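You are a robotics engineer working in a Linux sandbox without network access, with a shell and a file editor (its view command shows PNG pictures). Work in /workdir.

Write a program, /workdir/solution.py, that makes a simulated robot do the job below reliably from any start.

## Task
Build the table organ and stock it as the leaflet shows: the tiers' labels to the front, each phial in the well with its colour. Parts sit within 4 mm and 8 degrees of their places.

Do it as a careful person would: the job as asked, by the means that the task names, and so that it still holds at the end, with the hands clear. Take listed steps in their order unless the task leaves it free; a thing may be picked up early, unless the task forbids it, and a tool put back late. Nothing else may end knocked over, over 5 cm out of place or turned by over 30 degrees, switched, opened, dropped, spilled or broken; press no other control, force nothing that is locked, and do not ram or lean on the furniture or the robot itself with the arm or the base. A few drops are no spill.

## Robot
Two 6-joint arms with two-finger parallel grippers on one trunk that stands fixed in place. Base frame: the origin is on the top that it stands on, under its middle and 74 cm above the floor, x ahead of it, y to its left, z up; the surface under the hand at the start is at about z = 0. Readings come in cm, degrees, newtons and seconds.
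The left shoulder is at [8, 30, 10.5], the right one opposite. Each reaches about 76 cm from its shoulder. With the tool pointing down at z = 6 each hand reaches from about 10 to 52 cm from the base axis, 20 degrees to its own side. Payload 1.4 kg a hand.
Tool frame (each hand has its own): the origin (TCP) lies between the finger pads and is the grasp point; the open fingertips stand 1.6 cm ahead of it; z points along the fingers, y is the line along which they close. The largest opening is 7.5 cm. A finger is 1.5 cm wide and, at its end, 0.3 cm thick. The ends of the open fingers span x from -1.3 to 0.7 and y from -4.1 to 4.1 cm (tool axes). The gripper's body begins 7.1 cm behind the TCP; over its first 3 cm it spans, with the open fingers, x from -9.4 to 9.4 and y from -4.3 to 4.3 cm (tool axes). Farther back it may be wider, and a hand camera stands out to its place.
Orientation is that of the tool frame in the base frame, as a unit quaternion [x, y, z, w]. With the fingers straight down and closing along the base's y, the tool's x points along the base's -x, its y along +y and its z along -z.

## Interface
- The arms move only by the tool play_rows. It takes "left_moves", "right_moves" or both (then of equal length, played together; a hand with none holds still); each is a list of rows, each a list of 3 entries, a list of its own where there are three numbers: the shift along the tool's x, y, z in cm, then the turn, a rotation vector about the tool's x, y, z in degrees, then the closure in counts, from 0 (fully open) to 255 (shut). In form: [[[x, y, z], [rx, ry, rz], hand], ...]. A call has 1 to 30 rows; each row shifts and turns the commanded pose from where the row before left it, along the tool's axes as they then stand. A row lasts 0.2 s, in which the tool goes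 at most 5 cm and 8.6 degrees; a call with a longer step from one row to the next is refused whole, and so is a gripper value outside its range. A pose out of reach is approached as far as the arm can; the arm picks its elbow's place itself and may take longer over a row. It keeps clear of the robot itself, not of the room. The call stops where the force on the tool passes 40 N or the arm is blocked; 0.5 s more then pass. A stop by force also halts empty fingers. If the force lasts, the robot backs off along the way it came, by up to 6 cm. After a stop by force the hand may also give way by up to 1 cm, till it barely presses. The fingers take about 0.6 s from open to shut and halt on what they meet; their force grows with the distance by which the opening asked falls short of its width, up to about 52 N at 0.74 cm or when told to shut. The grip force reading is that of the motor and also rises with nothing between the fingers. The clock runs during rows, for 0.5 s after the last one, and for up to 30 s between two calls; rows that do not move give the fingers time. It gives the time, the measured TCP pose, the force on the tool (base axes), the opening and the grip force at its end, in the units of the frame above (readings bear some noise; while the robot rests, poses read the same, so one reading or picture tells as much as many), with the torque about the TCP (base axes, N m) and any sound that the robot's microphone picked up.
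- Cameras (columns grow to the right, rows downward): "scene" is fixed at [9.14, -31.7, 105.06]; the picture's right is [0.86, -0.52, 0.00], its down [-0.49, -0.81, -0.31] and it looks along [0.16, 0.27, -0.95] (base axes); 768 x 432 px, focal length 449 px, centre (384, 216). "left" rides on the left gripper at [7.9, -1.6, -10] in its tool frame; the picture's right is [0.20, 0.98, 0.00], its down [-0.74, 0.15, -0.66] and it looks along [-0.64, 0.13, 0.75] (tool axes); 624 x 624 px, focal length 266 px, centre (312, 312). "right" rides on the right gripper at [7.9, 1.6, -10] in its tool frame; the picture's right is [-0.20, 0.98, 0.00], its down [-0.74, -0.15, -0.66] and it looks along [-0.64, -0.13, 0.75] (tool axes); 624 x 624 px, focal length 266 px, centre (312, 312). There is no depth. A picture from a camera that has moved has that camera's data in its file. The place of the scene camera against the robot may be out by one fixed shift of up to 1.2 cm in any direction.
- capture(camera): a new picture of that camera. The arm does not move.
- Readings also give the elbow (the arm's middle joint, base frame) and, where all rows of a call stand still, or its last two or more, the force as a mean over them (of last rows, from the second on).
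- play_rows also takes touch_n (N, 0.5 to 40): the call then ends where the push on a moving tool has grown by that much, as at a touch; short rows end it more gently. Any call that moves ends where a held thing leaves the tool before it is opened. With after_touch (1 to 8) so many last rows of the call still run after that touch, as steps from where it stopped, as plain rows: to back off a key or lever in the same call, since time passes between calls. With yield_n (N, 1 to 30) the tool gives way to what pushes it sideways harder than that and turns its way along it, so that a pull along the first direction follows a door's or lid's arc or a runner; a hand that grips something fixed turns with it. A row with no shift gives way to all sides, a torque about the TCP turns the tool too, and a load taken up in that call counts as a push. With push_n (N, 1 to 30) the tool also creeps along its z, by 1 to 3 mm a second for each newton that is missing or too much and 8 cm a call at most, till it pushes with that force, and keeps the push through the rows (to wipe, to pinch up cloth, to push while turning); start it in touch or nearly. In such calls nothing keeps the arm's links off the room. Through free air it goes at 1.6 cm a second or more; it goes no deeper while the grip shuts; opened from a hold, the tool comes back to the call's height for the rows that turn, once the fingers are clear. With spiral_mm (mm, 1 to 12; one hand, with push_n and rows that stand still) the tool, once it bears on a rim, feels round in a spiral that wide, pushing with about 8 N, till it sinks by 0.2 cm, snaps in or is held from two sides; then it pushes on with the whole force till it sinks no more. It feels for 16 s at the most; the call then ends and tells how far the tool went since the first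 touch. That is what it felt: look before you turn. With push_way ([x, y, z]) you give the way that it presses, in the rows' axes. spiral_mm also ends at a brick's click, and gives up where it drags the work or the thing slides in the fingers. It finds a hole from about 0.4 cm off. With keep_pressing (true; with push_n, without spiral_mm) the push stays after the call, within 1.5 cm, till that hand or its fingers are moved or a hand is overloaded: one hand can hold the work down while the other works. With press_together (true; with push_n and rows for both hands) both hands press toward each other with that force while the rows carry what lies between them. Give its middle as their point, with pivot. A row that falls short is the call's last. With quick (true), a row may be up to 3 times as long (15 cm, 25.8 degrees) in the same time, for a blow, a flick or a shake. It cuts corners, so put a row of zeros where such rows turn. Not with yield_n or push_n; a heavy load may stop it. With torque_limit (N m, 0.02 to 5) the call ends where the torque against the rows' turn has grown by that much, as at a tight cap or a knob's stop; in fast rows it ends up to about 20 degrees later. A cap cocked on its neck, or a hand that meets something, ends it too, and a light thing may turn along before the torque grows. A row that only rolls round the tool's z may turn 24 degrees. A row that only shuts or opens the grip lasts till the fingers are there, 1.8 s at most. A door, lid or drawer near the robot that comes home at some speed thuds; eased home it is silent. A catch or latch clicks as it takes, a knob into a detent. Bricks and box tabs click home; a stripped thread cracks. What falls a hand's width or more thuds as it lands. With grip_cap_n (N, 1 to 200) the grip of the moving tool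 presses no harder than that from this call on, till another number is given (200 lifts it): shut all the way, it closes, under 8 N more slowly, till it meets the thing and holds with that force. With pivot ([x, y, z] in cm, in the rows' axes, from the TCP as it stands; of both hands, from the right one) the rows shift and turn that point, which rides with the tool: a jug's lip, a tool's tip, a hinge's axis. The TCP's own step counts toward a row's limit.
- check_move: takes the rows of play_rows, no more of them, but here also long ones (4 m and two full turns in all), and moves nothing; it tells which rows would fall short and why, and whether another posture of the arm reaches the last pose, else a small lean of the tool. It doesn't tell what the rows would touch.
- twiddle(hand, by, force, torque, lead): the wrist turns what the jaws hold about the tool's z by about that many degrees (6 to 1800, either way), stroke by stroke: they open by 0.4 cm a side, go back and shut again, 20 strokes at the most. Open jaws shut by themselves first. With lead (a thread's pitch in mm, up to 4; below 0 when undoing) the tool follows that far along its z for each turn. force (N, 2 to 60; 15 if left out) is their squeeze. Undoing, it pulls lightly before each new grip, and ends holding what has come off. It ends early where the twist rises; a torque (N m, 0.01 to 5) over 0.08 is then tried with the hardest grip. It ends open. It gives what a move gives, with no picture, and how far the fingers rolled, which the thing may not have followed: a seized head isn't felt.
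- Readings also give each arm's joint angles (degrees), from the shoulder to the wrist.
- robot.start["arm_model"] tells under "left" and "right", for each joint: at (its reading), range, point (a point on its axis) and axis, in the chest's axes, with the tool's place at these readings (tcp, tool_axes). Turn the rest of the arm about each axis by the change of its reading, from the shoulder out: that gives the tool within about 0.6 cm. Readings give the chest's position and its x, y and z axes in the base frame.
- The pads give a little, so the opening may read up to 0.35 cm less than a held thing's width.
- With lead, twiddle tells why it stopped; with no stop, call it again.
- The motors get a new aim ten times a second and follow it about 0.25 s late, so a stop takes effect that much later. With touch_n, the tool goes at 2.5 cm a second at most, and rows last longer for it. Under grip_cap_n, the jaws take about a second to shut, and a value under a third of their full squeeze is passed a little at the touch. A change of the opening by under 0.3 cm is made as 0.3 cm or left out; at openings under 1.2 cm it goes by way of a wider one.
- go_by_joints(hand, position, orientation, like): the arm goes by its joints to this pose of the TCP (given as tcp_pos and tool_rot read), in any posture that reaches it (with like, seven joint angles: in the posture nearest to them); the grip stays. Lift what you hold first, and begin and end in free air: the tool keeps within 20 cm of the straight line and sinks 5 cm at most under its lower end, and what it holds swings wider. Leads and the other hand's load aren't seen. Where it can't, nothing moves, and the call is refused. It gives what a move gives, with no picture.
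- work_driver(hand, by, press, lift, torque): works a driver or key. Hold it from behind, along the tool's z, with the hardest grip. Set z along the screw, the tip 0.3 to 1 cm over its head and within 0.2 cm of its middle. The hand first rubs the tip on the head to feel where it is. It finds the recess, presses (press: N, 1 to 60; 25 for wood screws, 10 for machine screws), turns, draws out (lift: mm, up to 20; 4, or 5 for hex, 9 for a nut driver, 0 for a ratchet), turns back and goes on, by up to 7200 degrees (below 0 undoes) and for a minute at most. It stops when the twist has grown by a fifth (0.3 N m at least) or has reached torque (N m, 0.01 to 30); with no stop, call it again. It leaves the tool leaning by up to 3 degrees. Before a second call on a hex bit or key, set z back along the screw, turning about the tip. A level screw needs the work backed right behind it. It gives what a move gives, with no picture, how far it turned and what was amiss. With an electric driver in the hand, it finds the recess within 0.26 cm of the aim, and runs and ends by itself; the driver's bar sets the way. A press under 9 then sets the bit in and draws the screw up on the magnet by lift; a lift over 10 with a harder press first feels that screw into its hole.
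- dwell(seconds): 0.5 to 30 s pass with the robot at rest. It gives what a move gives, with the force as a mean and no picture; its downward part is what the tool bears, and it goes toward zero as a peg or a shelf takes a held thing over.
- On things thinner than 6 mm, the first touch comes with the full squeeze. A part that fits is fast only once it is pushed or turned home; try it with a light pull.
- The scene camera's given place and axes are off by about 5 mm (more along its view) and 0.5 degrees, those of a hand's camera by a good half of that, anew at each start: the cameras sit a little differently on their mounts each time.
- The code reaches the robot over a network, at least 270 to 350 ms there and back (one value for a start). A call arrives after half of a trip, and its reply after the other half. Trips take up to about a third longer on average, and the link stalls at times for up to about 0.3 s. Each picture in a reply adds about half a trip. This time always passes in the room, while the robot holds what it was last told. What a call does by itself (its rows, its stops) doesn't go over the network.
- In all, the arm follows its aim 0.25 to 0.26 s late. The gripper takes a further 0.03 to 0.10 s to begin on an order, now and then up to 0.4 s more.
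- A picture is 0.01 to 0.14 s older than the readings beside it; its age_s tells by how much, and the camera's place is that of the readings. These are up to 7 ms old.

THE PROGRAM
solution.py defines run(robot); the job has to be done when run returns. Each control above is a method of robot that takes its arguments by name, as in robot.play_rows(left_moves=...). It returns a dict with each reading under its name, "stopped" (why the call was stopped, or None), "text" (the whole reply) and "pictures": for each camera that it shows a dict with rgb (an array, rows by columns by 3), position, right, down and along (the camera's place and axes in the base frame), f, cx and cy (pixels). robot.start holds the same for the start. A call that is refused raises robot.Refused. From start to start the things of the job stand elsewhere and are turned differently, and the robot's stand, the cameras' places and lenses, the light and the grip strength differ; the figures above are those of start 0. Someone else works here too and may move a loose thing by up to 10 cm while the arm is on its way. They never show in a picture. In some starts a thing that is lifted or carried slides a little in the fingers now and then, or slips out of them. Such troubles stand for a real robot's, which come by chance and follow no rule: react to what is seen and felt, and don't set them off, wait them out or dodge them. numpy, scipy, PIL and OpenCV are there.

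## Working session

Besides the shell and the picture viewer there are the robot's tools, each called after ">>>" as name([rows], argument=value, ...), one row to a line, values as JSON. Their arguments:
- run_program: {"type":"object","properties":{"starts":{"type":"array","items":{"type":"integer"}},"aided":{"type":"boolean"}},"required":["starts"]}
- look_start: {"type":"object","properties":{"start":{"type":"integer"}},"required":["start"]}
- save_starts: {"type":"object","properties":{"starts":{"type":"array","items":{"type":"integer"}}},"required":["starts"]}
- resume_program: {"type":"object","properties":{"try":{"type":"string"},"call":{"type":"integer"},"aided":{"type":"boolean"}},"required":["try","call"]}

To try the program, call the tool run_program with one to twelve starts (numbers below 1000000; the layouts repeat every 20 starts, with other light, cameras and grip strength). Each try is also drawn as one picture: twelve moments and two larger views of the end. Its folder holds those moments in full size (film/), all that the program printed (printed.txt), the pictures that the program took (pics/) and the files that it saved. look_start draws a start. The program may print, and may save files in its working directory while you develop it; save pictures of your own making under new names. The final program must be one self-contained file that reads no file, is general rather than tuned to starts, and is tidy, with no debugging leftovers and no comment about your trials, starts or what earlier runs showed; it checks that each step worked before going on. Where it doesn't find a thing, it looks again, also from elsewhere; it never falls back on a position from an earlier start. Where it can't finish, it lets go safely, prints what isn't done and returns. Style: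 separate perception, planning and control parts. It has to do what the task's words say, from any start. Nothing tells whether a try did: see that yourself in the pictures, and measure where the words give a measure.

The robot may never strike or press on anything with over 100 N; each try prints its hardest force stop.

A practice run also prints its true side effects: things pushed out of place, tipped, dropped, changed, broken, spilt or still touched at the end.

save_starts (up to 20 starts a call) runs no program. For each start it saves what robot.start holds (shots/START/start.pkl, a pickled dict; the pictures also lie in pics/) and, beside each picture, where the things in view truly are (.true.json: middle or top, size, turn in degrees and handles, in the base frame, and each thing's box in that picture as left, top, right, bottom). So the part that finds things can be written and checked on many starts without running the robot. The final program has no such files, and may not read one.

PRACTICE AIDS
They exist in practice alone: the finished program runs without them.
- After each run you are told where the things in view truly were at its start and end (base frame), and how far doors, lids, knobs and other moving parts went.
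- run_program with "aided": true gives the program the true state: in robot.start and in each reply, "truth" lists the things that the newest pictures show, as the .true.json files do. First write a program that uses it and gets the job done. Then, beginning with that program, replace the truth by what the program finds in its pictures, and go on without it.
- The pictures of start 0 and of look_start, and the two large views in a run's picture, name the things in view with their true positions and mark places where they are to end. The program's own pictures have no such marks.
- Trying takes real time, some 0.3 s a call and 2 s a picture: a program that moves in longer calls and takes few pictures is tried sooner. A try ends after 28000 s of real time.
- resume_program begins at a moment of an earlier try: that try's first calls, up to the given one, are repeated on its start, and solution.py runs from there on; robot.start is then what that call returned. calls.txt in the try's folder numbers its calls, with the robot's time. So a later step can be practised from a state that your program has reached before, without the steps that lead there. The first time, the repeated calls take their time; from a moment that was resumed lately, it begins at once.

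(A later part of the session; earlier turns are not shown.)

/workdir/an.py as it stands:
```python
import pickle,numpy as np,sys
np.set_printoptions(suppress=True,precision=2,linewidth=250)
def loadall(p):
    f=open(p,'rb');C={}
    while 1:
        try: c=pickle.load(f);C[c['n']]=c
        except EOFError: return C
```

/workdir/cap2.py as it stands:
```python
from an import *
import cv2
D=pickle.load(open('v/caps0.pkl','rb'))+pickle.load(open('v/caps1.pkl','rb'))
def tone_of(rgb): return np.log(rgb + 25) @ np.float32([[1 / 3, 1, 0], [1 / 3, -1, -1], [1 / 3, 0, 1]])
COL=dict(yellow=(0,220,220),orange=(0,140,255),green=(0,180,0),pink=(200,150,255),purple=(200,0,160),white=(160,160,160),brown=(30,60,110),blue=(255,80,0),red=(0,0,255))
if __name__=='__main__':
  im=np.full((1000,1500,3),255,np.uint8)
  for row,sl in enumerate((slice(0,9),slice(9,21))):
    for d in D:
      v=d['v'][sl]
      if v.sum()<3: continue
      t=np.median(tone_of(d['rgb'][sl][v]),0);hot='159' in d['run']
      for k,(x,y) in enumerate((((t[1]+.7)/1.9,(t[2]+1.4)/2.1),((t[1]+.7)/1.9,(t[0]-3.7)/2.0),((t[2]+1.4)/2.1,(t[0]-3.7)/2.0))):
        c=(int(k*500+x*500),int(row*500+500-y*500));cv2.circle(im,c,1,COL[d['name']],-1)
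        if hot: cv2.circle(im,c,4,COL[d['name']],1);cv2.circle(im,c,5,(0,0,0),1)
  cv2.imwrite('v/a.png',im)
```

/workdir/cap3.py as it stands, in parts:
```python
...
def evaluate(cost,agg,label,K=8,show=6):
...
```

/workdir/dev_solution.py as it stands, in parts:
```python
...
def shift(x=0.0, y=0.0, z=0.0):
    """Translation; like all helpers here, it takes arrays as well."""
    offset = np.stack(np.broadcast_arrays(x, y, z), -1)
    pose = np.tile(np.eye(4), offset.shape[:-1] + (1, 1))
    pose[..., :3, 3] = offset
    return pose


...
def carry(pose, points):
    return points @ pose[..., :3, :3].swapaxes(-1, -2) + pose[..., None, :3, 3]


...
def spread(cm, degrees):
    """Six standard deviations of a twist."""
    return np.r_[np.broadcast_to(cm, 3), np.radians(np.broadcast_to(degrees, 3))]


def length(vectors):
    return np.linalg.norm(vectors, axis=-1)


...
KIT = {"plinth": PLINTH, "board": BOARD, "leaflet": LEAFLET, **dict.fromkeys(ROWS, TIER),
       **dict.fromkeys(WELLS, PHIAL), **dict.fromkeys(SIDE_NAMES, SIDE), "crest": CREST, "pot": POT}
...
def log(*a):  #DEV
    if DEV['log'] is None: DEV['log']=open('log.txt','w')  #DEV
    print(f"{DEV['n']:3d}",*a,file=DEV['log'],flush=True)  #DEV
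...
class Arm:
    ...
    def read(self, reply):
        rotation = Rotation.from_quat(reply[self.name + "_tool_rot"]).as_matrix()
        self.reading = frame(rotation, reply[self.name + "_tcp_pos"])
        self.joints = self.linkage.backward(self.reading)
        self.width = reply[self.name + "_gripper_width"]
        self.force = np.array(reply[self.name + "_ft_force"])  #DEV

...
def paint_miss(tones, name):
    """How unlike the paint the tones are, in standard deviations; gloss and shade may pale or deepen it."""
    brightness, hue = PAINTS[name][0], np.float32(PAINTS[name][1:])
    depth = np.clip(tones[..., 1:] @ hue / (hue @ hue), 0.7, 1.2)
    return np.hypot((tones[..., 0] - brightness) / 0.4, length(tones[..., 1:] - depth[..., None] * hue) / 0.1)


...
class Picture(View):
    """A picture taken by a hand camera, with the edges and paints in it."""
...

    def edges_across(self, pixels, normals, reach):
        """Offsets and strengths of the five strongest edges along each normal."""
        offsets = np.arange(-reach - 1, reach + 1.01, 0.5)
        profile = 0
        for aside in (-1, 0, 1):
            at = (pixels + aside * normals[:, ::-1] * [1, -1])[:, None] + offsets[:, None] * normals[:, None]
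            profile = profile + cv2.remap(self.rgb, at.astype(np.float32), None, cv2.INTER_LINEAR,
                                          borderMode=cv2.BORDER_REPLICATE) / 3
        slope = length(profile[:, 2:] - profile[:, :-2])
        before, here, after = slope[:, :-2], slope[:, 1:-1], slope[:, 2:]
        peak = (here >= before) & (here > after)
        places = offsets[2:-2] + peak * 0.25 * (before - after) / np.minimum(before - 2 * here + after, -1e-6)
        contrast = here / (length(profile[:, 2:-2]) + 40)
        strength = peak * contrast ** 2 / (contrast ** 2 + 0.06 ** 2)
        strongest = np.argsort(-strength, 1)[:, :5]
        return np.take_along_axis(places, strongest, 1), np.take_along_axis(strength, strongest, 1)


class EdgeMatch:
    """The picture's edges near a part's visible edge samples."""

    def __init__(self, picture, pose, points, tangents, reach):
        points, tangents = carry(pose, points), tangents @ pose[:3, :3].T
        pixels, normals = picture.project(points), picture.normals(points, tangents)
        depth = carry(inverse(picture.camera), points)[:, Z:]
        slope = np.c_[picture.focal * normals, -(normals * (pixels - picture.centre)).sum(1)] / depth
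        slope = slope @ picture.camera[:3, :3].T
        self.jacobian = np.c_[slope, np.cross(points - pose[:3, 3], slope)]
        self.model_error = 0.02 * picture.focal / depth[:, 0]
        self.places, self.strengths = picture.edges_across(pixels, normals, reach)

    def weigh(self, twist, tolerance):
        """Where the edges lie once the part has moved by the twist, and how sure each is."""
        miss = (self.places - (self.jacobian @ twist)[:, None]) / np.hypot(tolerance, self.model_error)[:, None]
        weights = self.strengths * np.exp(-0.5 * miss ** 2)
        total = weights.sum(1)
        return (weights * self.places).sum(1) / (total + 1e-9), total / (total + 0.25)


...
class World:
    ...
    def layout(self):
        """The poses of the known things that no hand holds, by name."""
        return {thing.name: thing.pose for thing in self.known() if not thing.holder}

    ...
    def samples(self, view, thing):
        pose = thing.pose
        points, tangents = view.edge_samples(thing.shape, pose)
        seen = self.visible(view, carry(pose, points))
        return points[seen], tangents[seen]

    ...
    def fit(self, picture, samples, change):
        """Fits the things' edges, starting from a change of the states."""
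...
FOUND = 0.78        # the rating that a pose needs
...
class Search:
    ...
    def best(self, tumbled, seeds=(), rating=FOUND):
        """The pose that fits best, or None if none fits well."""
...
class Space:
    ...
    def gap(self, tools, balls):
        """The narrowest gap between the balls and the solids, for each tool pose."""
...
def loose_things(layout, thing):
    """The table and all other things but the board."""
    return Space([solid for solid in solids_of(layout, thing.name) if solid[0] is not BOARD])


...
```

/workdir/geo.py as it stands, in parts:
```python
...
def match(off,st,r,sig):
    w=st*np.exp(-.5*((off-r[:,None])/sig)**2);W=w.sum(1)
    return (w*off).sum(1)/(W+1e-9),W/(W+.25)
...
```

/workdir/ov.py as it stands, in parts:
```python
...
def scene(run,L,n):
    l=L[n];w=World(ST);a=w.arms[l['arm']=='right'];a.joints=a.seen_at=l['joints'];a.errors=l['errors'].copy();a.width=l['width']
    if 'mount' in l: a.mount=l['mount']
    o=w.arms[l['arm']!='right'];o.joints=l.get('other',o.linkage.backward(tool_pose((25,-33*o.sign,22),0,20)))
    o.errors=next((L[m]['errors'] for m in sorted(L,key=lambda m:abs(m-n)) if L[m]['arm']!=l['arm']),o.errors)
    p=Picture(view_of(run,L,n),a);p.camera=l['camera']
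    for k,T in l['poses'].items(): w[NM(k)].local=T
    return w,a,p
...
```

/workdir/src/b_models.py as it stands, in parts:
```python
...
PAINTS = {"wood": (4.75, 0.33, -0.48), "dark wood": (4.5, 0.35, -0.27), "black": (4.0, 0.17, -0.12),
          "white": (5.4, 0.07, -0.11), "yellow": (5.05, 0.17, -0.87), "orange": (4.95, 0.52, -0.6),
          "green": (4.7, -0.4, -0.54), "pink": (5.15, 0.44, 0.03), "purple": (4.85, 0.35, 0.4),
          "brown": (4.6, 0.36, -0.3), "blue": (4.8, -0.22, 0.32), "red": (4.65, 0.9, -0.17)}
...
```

```bash
cd /workdir && export OMP_NUM_THREADS=1 && cat > cap4.py <<'E'
from an import *
import glob,re,os
exec(open('dev_solution.py').read())
rows=[]
for r in sorted(glob.glob('runs/0[234]*')):
    if not os.path.exists(r+'/log.txt') or not os.path.exists(r+'/looks.pkl'): continue
    L=None
    for line in open(r+'/log.txt'):
        m=re.match(r'\s*(\d+)\s+search (.*?) (FOUND|none) (\d) ([-\d.]+) (FLOATS)? ?([-\d.]+) \[(.*?)\] (-?\d+) ([-\d.]+)',line)
        if not m: continue
        n,name,found,tum,score,fl,edge,pos=m.groups()[:8];n=int(n);pos=np.array(pos.split(),float)
        if found=='FOUND' or float(edge)<.6 or float(score)>.78 or fl: continue
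        L=L or loadall(r+'/looks.pkl');best=(9e9,'')
        for k in [k for k in sorted(L) if k>n][:25]:
            for t,P in L[k]['poses'].items():
                if t in KIT: best=min(best,(length(carry(P,KIT[t].middle[None])[0]-pos),t))
        rows.append((float(edge),r[5:],n,name,tum,score,pos,round(best[0],1),best[1]))
for x in sorted(rows,key=lambda x:-x[0]):
    if '159' not in x[1]: print(*x)
E
python cap4.py | head -60; cat ps.py | head -40
```

```text
0.71 035_start151 21 brown phial 0 0.75 [22.48 22.77  3.02] 1.3 orange phial
0.7 032_start31 411 green phial 0 0.72 [32.06 39.22  3.02] 2.8 yellow phial
0.7 032_start31 413 blue phial 1 0.73 [31.56 29.8   4.41] 0.4 pink phial
0.7 042_start1028 21 brown phial 0 0.73 [25.51 21.7   3.02] 1.3 orange phial
0.7 042_start1028 23 brown phial 0 0.74 [25.48 21.69  3.02] 1.3 orange phial
0.69 025_start119 25 orange phial 0 0.73 [19.05 16.96  4.22] 0.0 orange phial
0.69 034_start21 12 brown phial 0 0.74 [35.77 22.25  4.22] 0.1 yellow phial
0.68 026_start130 12 pot 0 0.76 [37.12 13.53  5.84] 2.6 pink phial
0.68 032_start31 415 blue phial 0 0.69 [31.73 35.61  3.02] 0.4 brown phial
0.68 032_start31 417 brown phial 0 0.71 [31.7  35.66  3.02] 0.4 brown phial
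0.67 032_start31 408 green phial 0 0.67 [27.07 31.95  3.02] 2.9 white phial
0.66 025_start119 23 orange phial 0 0.72 [19.   17.02  4.22] 0.0 orange phial
0.66 032_start31 408 orange phial 0 0.72 [25.49 38.81  3.02] 3.1 green phial
0.66 032_start31 427 brown phial 0 0.69 [31.73 35.74  3.02] 0.3 brown phial
0.65 023_start84 12 orange phial 0 0.75 [55.39 -9.88  2.55] 11.1 crest
0.65 032_start31 423 brown phial 0 0.68 [31.7  35.73  3.02] 0.3 brown phial
0.65 042_start1010 12 yellow phial 0 0.78 [40.6  22.41  3.02] 2.2 yellow phial
0.64 032_start31 421 brown phial 0 0.68 [31.76 35.72  3.02] 0.3 brown phial
0.63 032_start31 411 red phial 0 0.65 [25.36 38.39  3.02] 3.4 brown phial
0.62 032_start31 447 brown phial 0 0.65 [31.65 35.97  3.02] 0.2 brown phial
0.62 032_start95 77 pink phial 0 0.7 [34.44 14.99  2.55] 0.7 left side
0.6 032_start31 435 brown phial 0 0.62 [31.55 36.06  3.02] 0.2 brown phial
0.6 032_start31 445 brown phial 0 0.63 [31.66 35.93  3.02] 0.2 brown phial
# ps.py RUN N : plan_step from a checkpoint
import glob,sys,time,os
exec(open('dev_solution.py').read())
def load(run,n):
    global DEV_STATE,DEV_N
    DEV_STATE=open(glob.glob(f'runs/{run}*/state_{n}.pkl')[0],'rb').read();DEV_N=int(n)
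    class R: start=pickle.load(open('shots/0/start.pkl','rb'))
    job=Job(R());dev_load(job);return job
log=lambda *a:print(*a)
if __name__=='__main__':
  for a in sys.argv[1:]:
    job=load(*a.split(':'));w=job.world;w.sort_phials();names=job.to_do();print(a,names[:3])
    for n in names[:2]: print(n,carry(w[n].pose,KIT[n].middle[None])[0],w[n].pose[2,:3],w[n].pose[:3,0],ease_of_grip(w,w.layout(),n))
    t=time.time();s=plan_step(w,names,0);print(round(time.time()-t,1),'s',type(s).__name__, s and (s.thing.name,s.arm.name))
    if isinstance(s,Shove): print(s.touch[:3,3],s.touch[:3,2],s.way,len(s.poses)-1,ease_of_grip(w,{**w.layout(),s.thing.name:s.poses[-1]},s.thing.name))
    if isinstance(s,Move): print(s.end.pose[:3,3],s.final)
```

```bash
cd /workdir && export OMP_NUM_THREADS=1 && awk '$1>=310 && $1<=440' runs/042_start159/log.txt | grep -v 'push\|hover\|entr\|enter' | cut -c1-200 | head -90; python ov.py 042_start159 1.2 3 318 r318 381 419 r419 r381
```

```text
311   look r [ 0.01  0.01 -0.01] [-0.03 -0.02 -0.12] 8 base:74/439
313   look r [ 0.    0.01 -0.  ] [ 0.01 -0.02  0.02] 8 base:75/440
313   down [-0.01  0.06  0.02  0.09  0.06  0.04] [ 0.06  0.09 -0.32] [0.3 1.2 3.4]
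316   look r [ 0.02  0.   -0.02] [-0.08  0.02 -0.17] 9 pot:53/12
316   placed [0.04 0.08 0.01] [-0.05 -0.59 -0.46]
316 MOVE green phial right 2.65 final tilt 35 t=725 rss=467
317   refit pot 0.36 0.37 [ 0.03  0.03 -0.15  0.06 -2.56  0.87]
318   look r [ 0.06 -0.04  0.12] [ 0.14 -0.23  0.01] 7 boar:34/131 pot:36/54!
318 TROUBLE the pot isn't where it was
318 MISSING ['pot']
321   look l [ 0.05  0.05 -0.06] [ 0.07 -0.06  0.21] 6 
321 MOVE green phial right 2.65 final tilt 35 t=741 rss=467
323   refit pot 0.38 0.42 [ 0.12  0.05 -0.16  0.01 -3.31 -0.12]
324   look r [-0.01  0.    0.  ] [0.   0.03 0.04] 7 boar:30/133 pot:38/53!
324 TROUBLE the pot isn't where it was
324 MISSING ['pot']
327   look l [ 0.   -0.02  0.01] [ 0.02 -0.06  0.08] 4 
327 MOVE green phial right 2.65 final tilt 35 t=761 rss=467
329   refit pot 0.35 0.38 [ 0.08  0.04 -0.14  0.06 -3.28 -0.59]
330   look r [-0.02  0.01  0.  ] [0.02 0.06 0.06] 7 boar:33/132 pot:35/55!
330 TROUBLE the pot isn't where it was
330 MISSING ['pot']
333   look l [-0.02  0.03 -0.  ] [ 0.07  0.04 -0.09] 4 
333 MOVE green phial right 2.65 final tilt 30 t=781 rss=467
335   refit pot 0.39 0.4 [-0.07  0.01 -0.08 -0.01 -2.02  0.04]
336   look r [ 0.03  0.01 -0.03] [ 0.02 -0.05 -0.03] 9 boar:40/141 pot:39/54!
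336 TROUBLE the pot isn't where it was
336 MISSING ['pot']
339   look l [-0.01 -0.02 -0.04] [-0.    0.11  0.13] 6 
339 MOVE green phial right 2.65 final tilt 35 t=802 rss=467
341   refit pot 0.37 0.38 [ 0.06  0.01 -0.14  0.1  -2.4   0.42]
342   look r [-0.04 -0.   -0.02] [-0.05  0.15  0.1 ] 7 boar:34/135 pot:37/54!
342 TROUBLE the pot isn't where it was
342 MISSING ['pot']
344   look r [-0.03  0.07 -0.  ] [ 0.15 -0.03  0.29] 8 
344 MOVE green phial right 2.65 final tilt 35 t=822 rss=467
345   refit pot 0.36 0.38 [ 0.02  0.07 -0.14  0.02 -2.65  0.23]
346   look r [ 0.08 -0.06  0.08] [ 0.   -0.22 -0.22] 7 boar:36/131 pot:36/54!
346 TROUBLE the pot isn't where it was
346 MISSING ['pot']
349   look l [-0.03  0.01  0.05] [-0.06 -0.01 -0.09] 4 
349 MOVE green phial left 2.65 final tilt 45 t=840 rss=467
351   look l [-0.   -0.08  0.02] [-0.46 -0.18 -0.04] 17 yell:54/44 pot:51/38
353   look l [-0.02  0.04 -0.04] [0.06 0.07 0.11] 15 yell:36/26 pot:49/37
355   look l [-0.    0.02  0.03] [ 0.02 -0.09 -0.01] 14 yell:40/24 pot:52/37
359   look l [-0.06 -0.01 -0.01] [ 0.06  0.14 -0.13] 12 pot:46/37
359   before grip [ 0.09 -0.03  0.08]
360   width 2.61 2.65
363   look l [0.05 0.   0.01] [ 0.06 -0.14 -0.08] 14 gree:69/68 pot:40/41
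363   in hand [-0.08 -0.02 -0.04] [ 0.09 -0.15 -0.09] 2.61
365   look l [ 0.2  -0.04 -0.1 ] [-0.02 -0.14  0.33] 7 gree:69/69
367   look l [-0.02 -0.   -0.02] [0.02 0.2  0.06] 7 gree:70/69
370   look l [-0.02 -0.01  0.02] [-0.    0.01  0.02] 8 gree:71/45 boar:44/162
373   look l [-0.04 -0.03  0.04] [-0.07  0.04 -0.02] 8 gree:71/41 boar:44/163
373   down [-0.07 -0.07  0.04] [-0.2  -0.21 -0.06] [ 0.  -2.6  3.7]
376   look l [ 0.07  0.01 -0.04] [ 0.05 -0.08  0.04] 10 
376   placed [-0.09 -0.07  0.04] [-0.64 -0.78 -0.07]
376 MOVE orange phial right 2.65 final tilt 30 t=895 rss=467
379   look r [ 0.07  0.   -0.08] [-0.17  0.03 -0.09] 15 hear:50/18 pot:39/27
380   refit pink phial 0.48 0.51 [-0.06 -0.13  0.08 -1.83 -1.51 -0.18]
381   look r [-0.12  0.03 -0.08] [-0.03  0.08  0.17] 10 yell:50/38 pink:48/52!
381 TROUBLE the pink phial isn't where it was
381 MISSING ['pink phial']
384   look l [-0.05  0.01  0.04] [0.   0.   0.14] 15 
384 MOVE orange phial right 2.65 final tilt 30 t=921 rss=467
387   look r [ 0.05 -0.05  0.12] [ 0.09 -0.11 -0.21] 15 pot:47/24
389   look r [-0.07  0.01 -0.11] [-0.08  0.15  0.14] 12 yell:53/50
391   look r [-0.04  0.01  0.08] [0.11 0.01 0.02] 11 
399   look r [ 0.06 -0.02  0.  ] [-0.04 -0.02 -0.06] 11 
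399   before grip [-0.03  0.   -0.24]
400   width 2.61 2.65
403   look r [0.   0.   0.01] [ 0.   -0.02  0.02] 11 oran:69/80
403   in hand [ 0.12  0.04 -0.09] [-0.15  0.08  0.07] 2.61
405   look r [ 0.   -0.    0.01] [0.   0.02 0.17] 10 oran:67/79 boar:41/111
407   look r [ 0.   -0.02  0.01] [-0.02  0.01 -0.06] 10 oran:68/79 boar:38/90
410   look r [-0.    0.01 -0.01] [0.03 0.   0.05] 10 oran:69/59 boar:33/69
414   look r [0.01 0.   0.05] [ 0.06 -0.05 -0.  ] 10 oran:65/54 boar:32/49
414   down [-0.06 -0.02  0.08] [-0.22 -0.84  0.04] [-3.9 -2.   8.7]
417   look r [ 0.   -0.02 -0.04] [-0.09  0.04 -0.21] 11 
417   placed [-0.01 -0.04  0.07] [-0.13 -0.37  0.01]
417 MOVE brown phial right 2.65 [ 36.45 -63.65  -0.07] tilt 30 t=978 rss=467
418   refit pot 0.39 0.39 [-0.01 -0.04 -0.12  0.02 -2.8   0.03]
419   look r [ 0.02  0.01 -0.02] [-0.01 -0.04 -0.04] 11 pot:39/47!
419 TROUBLE the pot isn't where it was
419 MISSING ['pot']
422   look l [0.04 0.02 0.  ] [ 0.06 -0.19 -0.27] 6 
422 MOVE brown phial right 2.65 [ 38.76 -60.44  -0.08] tilt 30 t=992 rss=467
424   refit pot 0.4 0.4 [ 0.01 -0.04 -0.14  0.11 -2.87 -0.25]
425   look r [-0.01  0.03  0.  ] [ 0.08  0.05 -0.01] 11 pot:40/48!
425 TROUBLE the pot isn't where it was
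```

View /workdir/v/a.png

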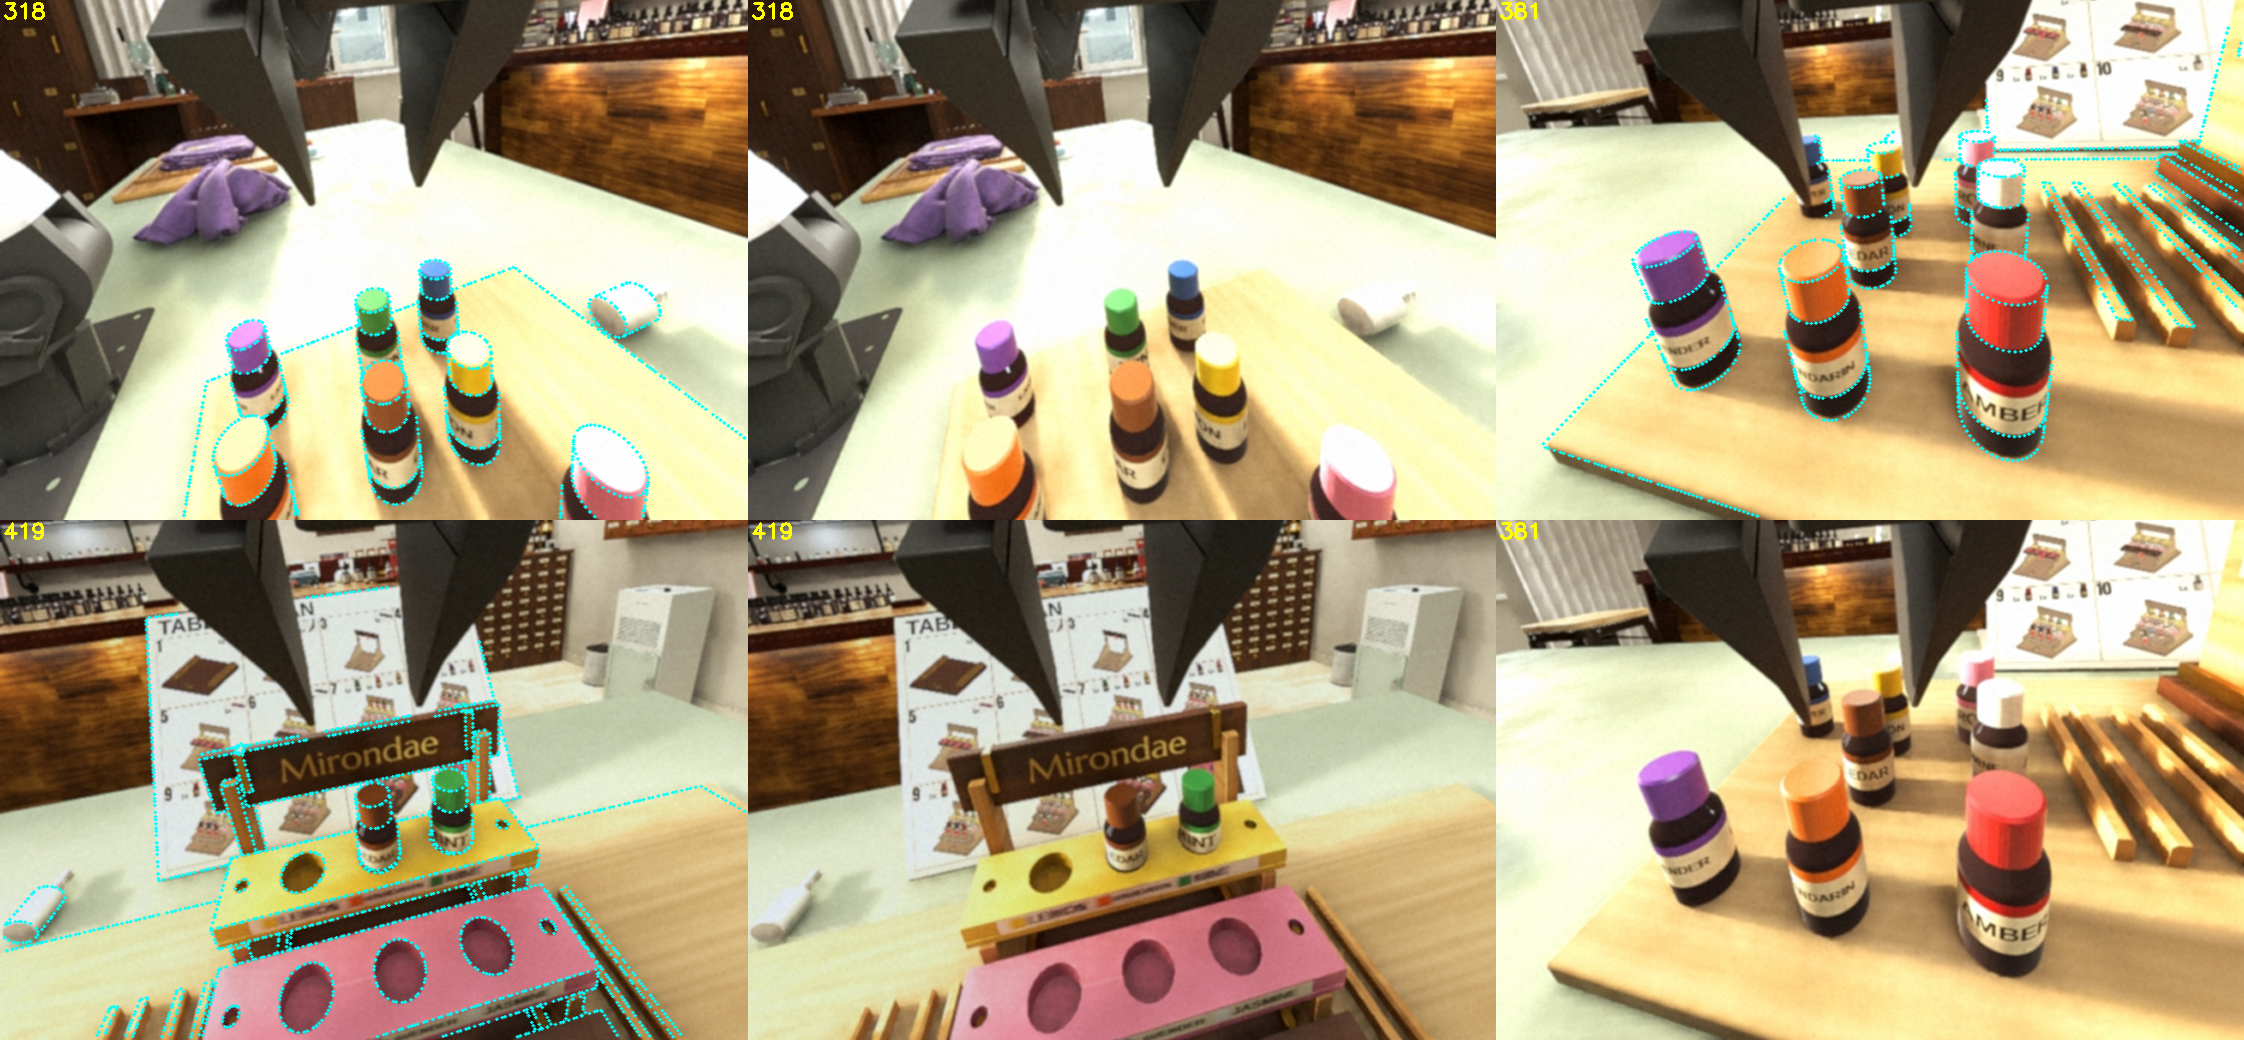

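```bash
cd /workdir && export OMP_NUM_THREADS=1 && cat > fa1.py <<'E'
from an import *
import glob,re,os
exec(open('dev_solution.py').read())
Q={};A=[]
for r in sorted(glob.glob('runs/0[234]*')):
    if not os.path.exists(r+'/log.txt') or not os.path.exists(r+'/looks.pkl') or r[5:8]<'023': continue
    L=loadall(r+'/looks.pkl');ks=sorted(L)
    for n in ks:
        for t,q in L[n]['quality'].items():
            if isinstance(q,tuple) and q[1]>=45 and t not in L[n]['held']: Q.setdefault(KIT[t].name,[]).append(q[0])
    for line in open(r+'/log.txt'):
        m=re.match(r'\s*(\d+)\s+look',line)
        if not m or '!' not in line: continue
        n=int(m.group(1));i=ks.index(n)
        for a,q,c in re.findall(r'(\w+):(\d+)/(\d+)!',line):
            for t,v in L[n]['quality'].items():
                if t[:4].strip()==a and v[1]==int(c) and int(c)>=45:
                    p=carry(L[n]['poses'][t],KIT[t].middle[None])[0] if t in L[n]['poses'] else None
                    if p is None: continue
                    later=[k for k in ks[i+1:i+12] if any(KIT[u] is KIT[t] and u not in L[k]['held'] and w[0]>.55 and u in L[k]['poses'] and length(carry(L[k]['poses'][u],KIT[t].middle[None])[0]-p)<.5 for u,w in L[k]['quality'].items())]
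                    A.append((KIT[t].name,bool(later),int(q),r[5:],n))
for k,v in Q.items(): print(k,len(v),np.percentile(v,[.5,1,2,5,20,50]))
for s in ('pot','phial','tier','side','crest','plinth'):
    for f in (True,False): print(s,'false alarm' if f else 'gone',sorted(a[2] for a in A if a[0]==s and a[1]==f and '159' not in a[3]))
print([a for a in A if a[1] and '159' not in a[3]])
E
python fa1.py
```

```text
plinth 7005 [0.29 0.38 0.54 0.62 0.67 0.71]
board 9021 [0.06 0.09 0.14 0.42 0.59 0.66]
leaflet 5644 [0.25 0.32 0.4  0.54 0.71 0.76]
phial 15058 [0.15 0.2  0.27 0.63 0.7  0.73]
side 7853 [0.23 0.3  0.59 0.65 0.7  0.73]
tier 12475 [0.16 0.35 0.59 0.67 0.72 0.75]
crest 2861 [0.16 0.21 0.5  0.6  0.69 0.74]
pot 1696 [0.33 0.37 0.41 0.53 0.63 0.68]
pot false alarm [38, 40, 40, 41, 41, 41, 41, 41, 41, 42, 43, 43, 45, 45, 45, 46, 46, 46, 46, 47, 47, 47, 48, 48, 48, 49, 49, 49, 50, 50, 51, 51, 51, 52, 52, 53]
pot gone [21, 32, 34, 34, 35, 48, 48, 54]
phial false alarm [23, 24, 27, 28, 30, 34, 35, 38, 46, 49, 51, 52]
phial gone [4, 5, 6, 7, 7, 7, 7, 7, 7, 7, 8, 8, 8, 8, 9, 9, 9, 9, 9, 10, 10, 10, 10, 10, 10, 10, 11, 11, 11, 11, 11, 11, 11, 11, 11, 11, 11, 12, 12, 12, 12, 12, 12, 12, 13, 13, 13, 13, 13, 13, 13, 13, 13, 13, 13, 13, 13, 13, 13, 13, 14, 14, 14, 14, 14, 14, 14, 14, 14, 14, 14, 14, 14, 14, 15, 15, 15, 15, 15, 15, 15, 15, 15, 15, 15, 15, 15, 15, 15, 16, 16, 16, 16, 16, 16, 16, 16, 16, 16, 16, 16, 16, 17, 17, 17, 17, 17, 17, 17, 17, 17, 17, 17, 17, 17, 17, 18, 18, 18, 18, 18, 18, 18, 18, 18, 18, 18, 18, 19, 19, 19, 19, 19, 19, 19, 19, 19, 19, 19, 19, 19, 19, 19, 20, 20, 20, 20, 20, 20, 20, 20, 20, 20, 20, 20, 20, 20, 20, 20, 20, 20, 20, 20, 20, 20, 20, 20, 20, 20, 20, 21, 21, 21, 21, 21, 21, 21, 21, 21, 21, 21, 21, 21, 21, 21, 21, 21, 21, 21, 21, 22, 22, 22, 22,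 22, 22, 22, 22, 22, 22, 22, 22, 23, 23, 23, 23, 23, 23, 23, 23, 23, 23, 23, 24, 24, 24, 24, 24, 24, 24, 24, 24, 24, 24, 24, 24, 24, 24, 25, 25, 25, 25, 25, 25, 25, 25, 25, 25, 26, 26, 26, 26, 26, 26, 26, 26, 26, 26, 26, 27, 27, 27, 27, 27, 27, 27, 28, 28, 28, 28, 28, 28, 28, 28, 28, 28, 29, 29, 29, 29, 29, 29, 29, 29, 30, 30, 30, 30, 30, 30, 30, 30, 30, 31, 31, 31, 31, 31, 31, 32, 32, 32, 32, 32, 33, 33, 33, 33, 33, 33, 33, 34, 34, 35, 35, 35, 36, 36, 36, 37, 37, 37, 37, 37, 37, 38, 38, 38, 38, 38, 38, 39, 39, 39, 39, 39, 39, 39, 40, 40, 40, 44, 44, 44, 45, 45, 45, 45, 45, 45, 45, 47, 47, 47, 47, 48, 49, 52, 52]
tier false alarm [42, 47, 50]
tier gone [1, 5, 9, 10, 10, 13, 13, 14, 15, 15, 15, 15, 15, 15, 15, 15, 16, 16, 16, 16, 16, 16, 16, 16, 16, 16, 16, 16, 16, 16, 16, 16, 16, 16, 16, 16, 17, 22, 22, 29, 33, 34, 34, 35, 35, 35, 35, 35, 35, 36, 36, 36, 36, 36, 38, 38, 39, 39, 40, 40, 40, 40, 41, 41, 43, 43, 44, 45, 45, 45, 45, 50]
side false alarm [38]
side gone [11, 12, 12, 14, 15, 15, 15, 15, 16, 17, 17, 17, 17, 17, 18, 19, 19, 20, 20, 22, 22, 22, 23, 23, 23, 23, 23, 24, 24, 25, 25, 25, 25, 25, 26, 26, 26, 26, 26, 26, 26, 26, 28, 28, 28, 28, 28, 28, 29, 29, 30, 33, 33, 33, 33]
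crest false alarm [49, 49, 53]
crest gone [1, 11, 11, 13, 15, 16, 16, 18, 18, 21, 22, 24, 24, 26, 26, 31, 31, 31, 35, 35, 38, 42, 50]
plinth false alarm [24, 25, 26, 29, 30, 30, 35, 46, 46, 46]
plinth gone [9, 10, 11, 11, 12, 13, 13, 15, 15, 16, 16, 18, 18, 19, 20, 20, 20, 21, 21, 24, 25, 25, 27, 27, 27, 27, 27, 27, 28, 28, 29, 30, 30, 32, 33, 33, 33, 34, 34, 34, 34, 35, 35, 35, 36, 37, 38, 39, 41, 41, 51]
[('phial', True, 27, '026_start138', 790), ('phial', True, 46, '026_start138', 792), ('phial', True, 51, '026_start138', 794), ('pot', True, 42, '030_start71', 51), ('tier', True, 50, '030_start77', 14), ('plinth', True, 46, '032_start28', 77), ('plinth', True, 46, '032_start28', 79), ('plinth', True, 25, '032_start31', 72), ('plinth', True, 26, '032_start31', 75), ('pot', True, 46, '032_start31', 75), ('side', True, 38, '032_start31', 82), ('pot', True, 40, '032_start31', 328), ('plinth', True, 30, '032_start31', 381), ('plinth', True, 24, '032_start31', 384), ('plinth', True, 29, '032_start31', 388), ('plinth', True, 30, '032_start31', 391), ('phial', True, 34, '032_start31', 417), ('phial', True, 23, '032_start31', 437), ('phial', True, 24, '032_start31', 441), ('pot', True, 38, '032_start31', 492), ('pot', True, 46, '032_start31', 494), ('pot', True, 45, '032_start31', 503), ('pot', True, 41, '032_start31', 507), ('pot', True, 41, '032_start31', 510), ('phial', True, 49, '032_start31', 515), ('phial', True, 35, '032_start31', 519), ('phial', True, 38, '032_start31', 523), ('phial', True, 30, '032_start31', 527), ('phial', True, 28, '032_start31', 531), ('pot', True, 41, '032_start31', 628), ('pot', True, 45, '032_start31', 718), ('pot', True, 41, '032_start31', 721), ('pot', True, 43, '032_start31', 729), ('pot', True, 43, '032_start31', 733), ('pot', True, 40, '032_start56',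 324), ('pot', True, 41, '032_start56', 326), ('pot', True, 51, '032_start56', 339), ('phial', True, 52, '034_start21', 380), ('pot', True, 48, '034_start31', 128), ('pot', True, 48, '034_start31', 133), ('pot', True, 46, '034_start31', 136), ('crest', True, 49, '034_start31', 154), ('crest', True, 49, '034_start31', 166), ('tier', True, 42, '034_start31', 261), ('pot', True, 48, '034_start31', 383), ('pot', True, 52, '034_start31', 388), ('pot', True, 47, '034_start31', 390), ('pot', True, 46, '034_start31', 394), ('pot', True, 49, '034_start31', 401), ('pot', True, 52, '034_start31', 406), ('pot', True, 53, '034_start31', 410), ('crest', True, 53, '034_start37', 14), ('plinth', True, 35, '034_start74', 252), ('plinth', True, 46, '034_start74', 254), ('pot', True, 41, '035_start151', 302), ('pot', True, 47, '035_start151', 315), ('tier', True, 47, '035_start157', 14), ('pot', True, 49, '042_start1028', 40), ('pot', True, 45, '042_start1028', 42), ('pot', True, 50, '042_start1034', 73), ('pot', True, 51, '042_start1034', 83), ('pot', True, 51, '042_start1034', 87), ('pot', True, 50, '042_start1034', 90), ('pot', True, 49, '042_start1034', 523), ('pot', True, 47, '042_start1034', 530)]
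```

```bash
cd /workdir && export OMP_NUM_THREADS=1 && cat > fa2.py <<'E'
from ov import *
import os
src=open('dev_solution.py').read()
i=src.index('    def edges_across');j=src.index('class EdgeMatch')
import textwrap
body=textwrap.dedent(src[i:j])
V={}
for nm,b in dict(now=body,c04=body.replace('0.06 **','0.04 **'),c03=body.replace('0.06 **','0.03 **'),cap=body.replace('(length(profile[:, 2:-2]) + 40)','np.minimum(length(profile[:, 2:-2]) + 40, 220)')).items():
    g=dict(globals());exec(b,g);V[nm]=g['edges_across']
rng=np.random.default_rng(0);R={k:dict(hard=[],easy=[],gone=[],near=[]) for k in V}
which=sys.argv[1]
for r in ['042_start159','032_start31','034_start31','032_start56','035_start151','042_start1028','042_start1034','035_start142','025_start110','023_start87','025_start119']:
    r='runs/'+r;L=loadall(r+'/looks.pkl')
    ns=[n for n in sorted(L) if which in L[n]['quality'] and L[n]['quality'][which][1]>=45 and which not in L[n]['held'] and L[n]['quality'][which][0]>.3]
    ns=sorted(ns,key=lambda n:L[n]['quality'][which][0]);ns=ns[:6]+ns[6::8]
    for n in ns:
        w,a,p=scene(r,L,n);t=w[which];P=t.local;w.cov*=0;a.errors=a.errors
        w.cov[t.slots,t.slots]=np.diag(spread(.06,.6)**2)
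        def q(pose):
            t.local=pose;s=w.samples(p,t)
            if len(s[0])<45: return None
            out={}
            for k,f in V.items():
                Picture.edges_across=f;out[k]=w.fit(p,{t:s},np.zeros(len(w.cov))).found[t].mean()
            return out
        o=q(P)
        if o:
            for k in V: R[k]['hard' if o['now']<.53 else 'easy'].append(o[k])
        for kind,lo,hi in (('gone',3.5,10),)*4+(('near',1,3),)*2:
            an_=rng.uniform(0,6.3);d=rng.uniform(lo,hi);pose=shift(d*np.cos(an_),d*np.sin(an_))@P
            if loose_things(w.layout(),t).gap(pose,t.shape.hull)<0: continue
            o=q(pose)
            if o:
                for k in V: R[k][kind].append(o[k])
for k in V:
    print(k,'hard',len(R[k]['hard']),np.percentile(R[k]['hard'],[0,5,20,50]),'easy',np.percentile(R[k]['easy'],[5,50]),'gone',len(R[k]['gone']),np.percentile(R[k]['gone'],[50,80,95,99,100]),'near',np.percentile(R[k]['near'],[50,80,95,100]))
E
python fa2.py pot & python fa2.py 'pink phial' > v/c1.txt; wait; cat v/c1.txt
```

```text
now hard 35 [0.33 0.36 0.39 0.48] easy [0.55 0.66] gone 126 [0.15 0.25 0.37 0.44 0.45] near [0.24 0.34 0.5  0.61]
c04 hard 35 [0.38 0.4  0.46 0.53] easy [0.61 0.69] gone 126 [0.21 0.33 0.45 0.5  0.51] near [0.3  0.4  0.55 0.64]
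c03 hard 35 [0.4  0.44 0.49 0.56] easy [0.64 0.72] gone 126 [0.27 0.38 0.48 0.54 0.55] near [0.35 0.44 0.55 0.68]
cap hard 35 [0.39 0.42 0.46 0.54] easy [0.61 0.7 ] gone 126 [0.2  0.3  0.4  0.5  0.53] near [0.3  0.4  0.54 0.65]
now hard 9 [0.19 0.25 0.34 0.37] easy [0.59 0.7 ] gone 238 [0.23 0.33 0.4  0.48 0.5 ] near [0.27 0.37 0.45 0.56]
c04 hard 9 [0.26 0.31 0.4  0.43] easy [0.64 0.73] gone 238 [0.3  0.38 0.46 0.52 0.54] near [0.34 0.42 0.5  0.59]
c03 hard 9 [0.32 0.35 0.43 0.47] easy [0.66 0.74] gone 238 [0.35 0.43 0.52 0.56 0.6 ] near [0.38 0.47 0.52 0.58]
cap hard 9 [0.2  0.25 0.34 0.37] easy [0.62 0.73] gone 238 [0.27 0.36 0.43 0.48 0.51] near [0.31 0.4  0.48 0.58]
```

```bash
cd /workdir && export OMP_NUM_THREADS=1 && cat > cap5.py <<'E'
import cap3
from cap3 import *
cap3.D[:]=[d for d in D if '026_' not in d['run']]
mu=np.array([PAINTS[n] for n in N])*[1,1.25,1.25]-[.2,0,0]
for K in (1,2,8):
  print('K',K)
  evaluate(lambda d:[np.minimum(paint_miss(tone_of(d['rgb'][d['v']]),n),4).mean() for n in N],lambda a:a.mean(0),' now',K,5)
  for k,agg in ((3,np.mean),(3,np.median),(5,np.median)):
    def f(d):
      t=tone_of(d['rgb'][d['v']]);return agg(t[np.argsort(-length(t[:,1:]))[:k]],0)
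    evaluate(f,lambda a:(((np.median(a,0)-mu)/[.3,.1,.1])**2).sum(1),f' {k} {agg.__name__}',K,5)
E
python cap5.py
```

```text
K 1
 now median margin -0.48 [(-2.48, '035_start145', 351, 'white', 'brown'), (-2.04, '034_start21', 386, 'orange', 'white'), (-1.92, '042_start159', 353, 'orange', 'brown'), (-1.55, '032_start95', 343, 'orange', 'brown'), (-1.5, '042_start1061', 326, 'orange', 'brown')]
 3 mean median margin -4.44 [(-102.71, '016_start43', 265, 'orange', 'pink'), (-88.31, '035_start145', 244, 'orange', 'pink'), (-75.72, '032_start95', 303, 'green', 'white'), (-55.63, '035_start154', 343, 'orange', 'yellow'), (-55.01, '025_start110', 232, 'green', 'white')]
 3 median median margin -7.8 [(-105.26, '016_start43', 265, 'orange', 'white'), (-96.63, '025_start110', 263, 'green', 'purple'), (-88.32, '035_start145', 250, 'orange', 'pink'), (-75.68, '032_start95', 303, 'green', 'white'), (-62.55, '034_start21', 386, 'orange', 'pink')]
 5 median median margin -8.23 [(-96.59, '025_start110', 254, 'green', 'purple'), (-91.65, '016_start43', 265, 'orange', 'pink'), (-80.55, '035_start145', 268, 'orange', 'purple'), (-77.12, '035_start142', 259, 'orange', 'pink'), (-72.91, '034_start74', 409, 'orange', 'red')]
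K 2
 now median margin 0.29 [(-1.28, '042_start159', 253, 'orange', 'brown'), (-1.1, '035_start145', 351, 'white', 'brown'), (-1.07, '032_start95', 337, 'green', 'orange'), (-0.8, '034_start21', 386, 'orange', 'brown'), (-0.54, '035_start142', 378, 'white', 'brown')]
 3 mean median margin 14.8 [(-49.81, '032_start95', 428, 'green', 'white'), (-20.59, '035_start145', 273, 'orange', 'brown'), (-10.73, '016_start43', 265, 'orange', 'brown'), (-9.96, '034_start21', 508, 'white', 'brown'), (-7.52, '034_start68', 66, 'pink', 'brown')]
 3 median median margin 15.82 [(-47.61, '032_start95', 303, 'green', 'white'), (-20.82, '035_start145', 273, 'orange', 'brown'), (-17.54, '034_start68', 66, 'pink', 'brown'), (-12.3, '016_start43', 265, 'orange', 'brown'), (-9.77, '034_start21', 508, 'white', 'brown')]
 5 median median margin 9.96 [(-55.29, '032_start95', 357, 'pink', 'brown'), (-23.88, '035_start145', 273, 'orange', 'brown'), (-17.3, '035_start142', 359, 'white', 'brown'), (-11.49, '035_start154', 375, 'white', 'brown'), (-8.47, '016_start43', 265, 'orange', 'brown')]
K 8
 now median margin 1.14 [(-1.22, '042_start159', 353, 'orange', 'brown'), (0.35, '025_start119', 20, 'orange', 'brown'), (0.38, '042_start1061', 512, 'orange', 'brown'), (0.41, '032_start79', 474, 'green', 'yellow'), (0.45, '042_start1034', 639, 'orange', 'brown')]
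 3 mean median margin 29.27 [(15.06, '032_start79', 621, 'orange', 'brown'), (17.38, '035_start145', 279, 'orange', 'brown'), (22.45, '042_start159', 403, 'orange', 'brown'), (22.45, '034_start74', 59, 'orange', 'brown'), (22.7, '023_start83', 388, 'orange', 'brown')]
 3 median median margin 30.14 [(14.57, '032_start79', 470, 'green', 'yellow'), (16.31, '035_start145', 279, 'orange', 'brown'), (21.97, '023_start83', 388, 'orange', 'brown'), (22.07, '042_start1034', 513, 'orange', 'brown'), (23.83, '042_start159', 403, 'orange', 'brown')]
 5 median median margin 27.41 [(12.16, '032_start79', 621, 'orange', 'brown'), (12.32, '023_start83', 418, 'orange', 'brown'), (15.5, '035_start145', 279, 'orange', 'brown'), (16.54, '025_start118', 27, 'orange', 'brown'), (18.02, '042_start159', 403, 'orange', 'brown')]
```

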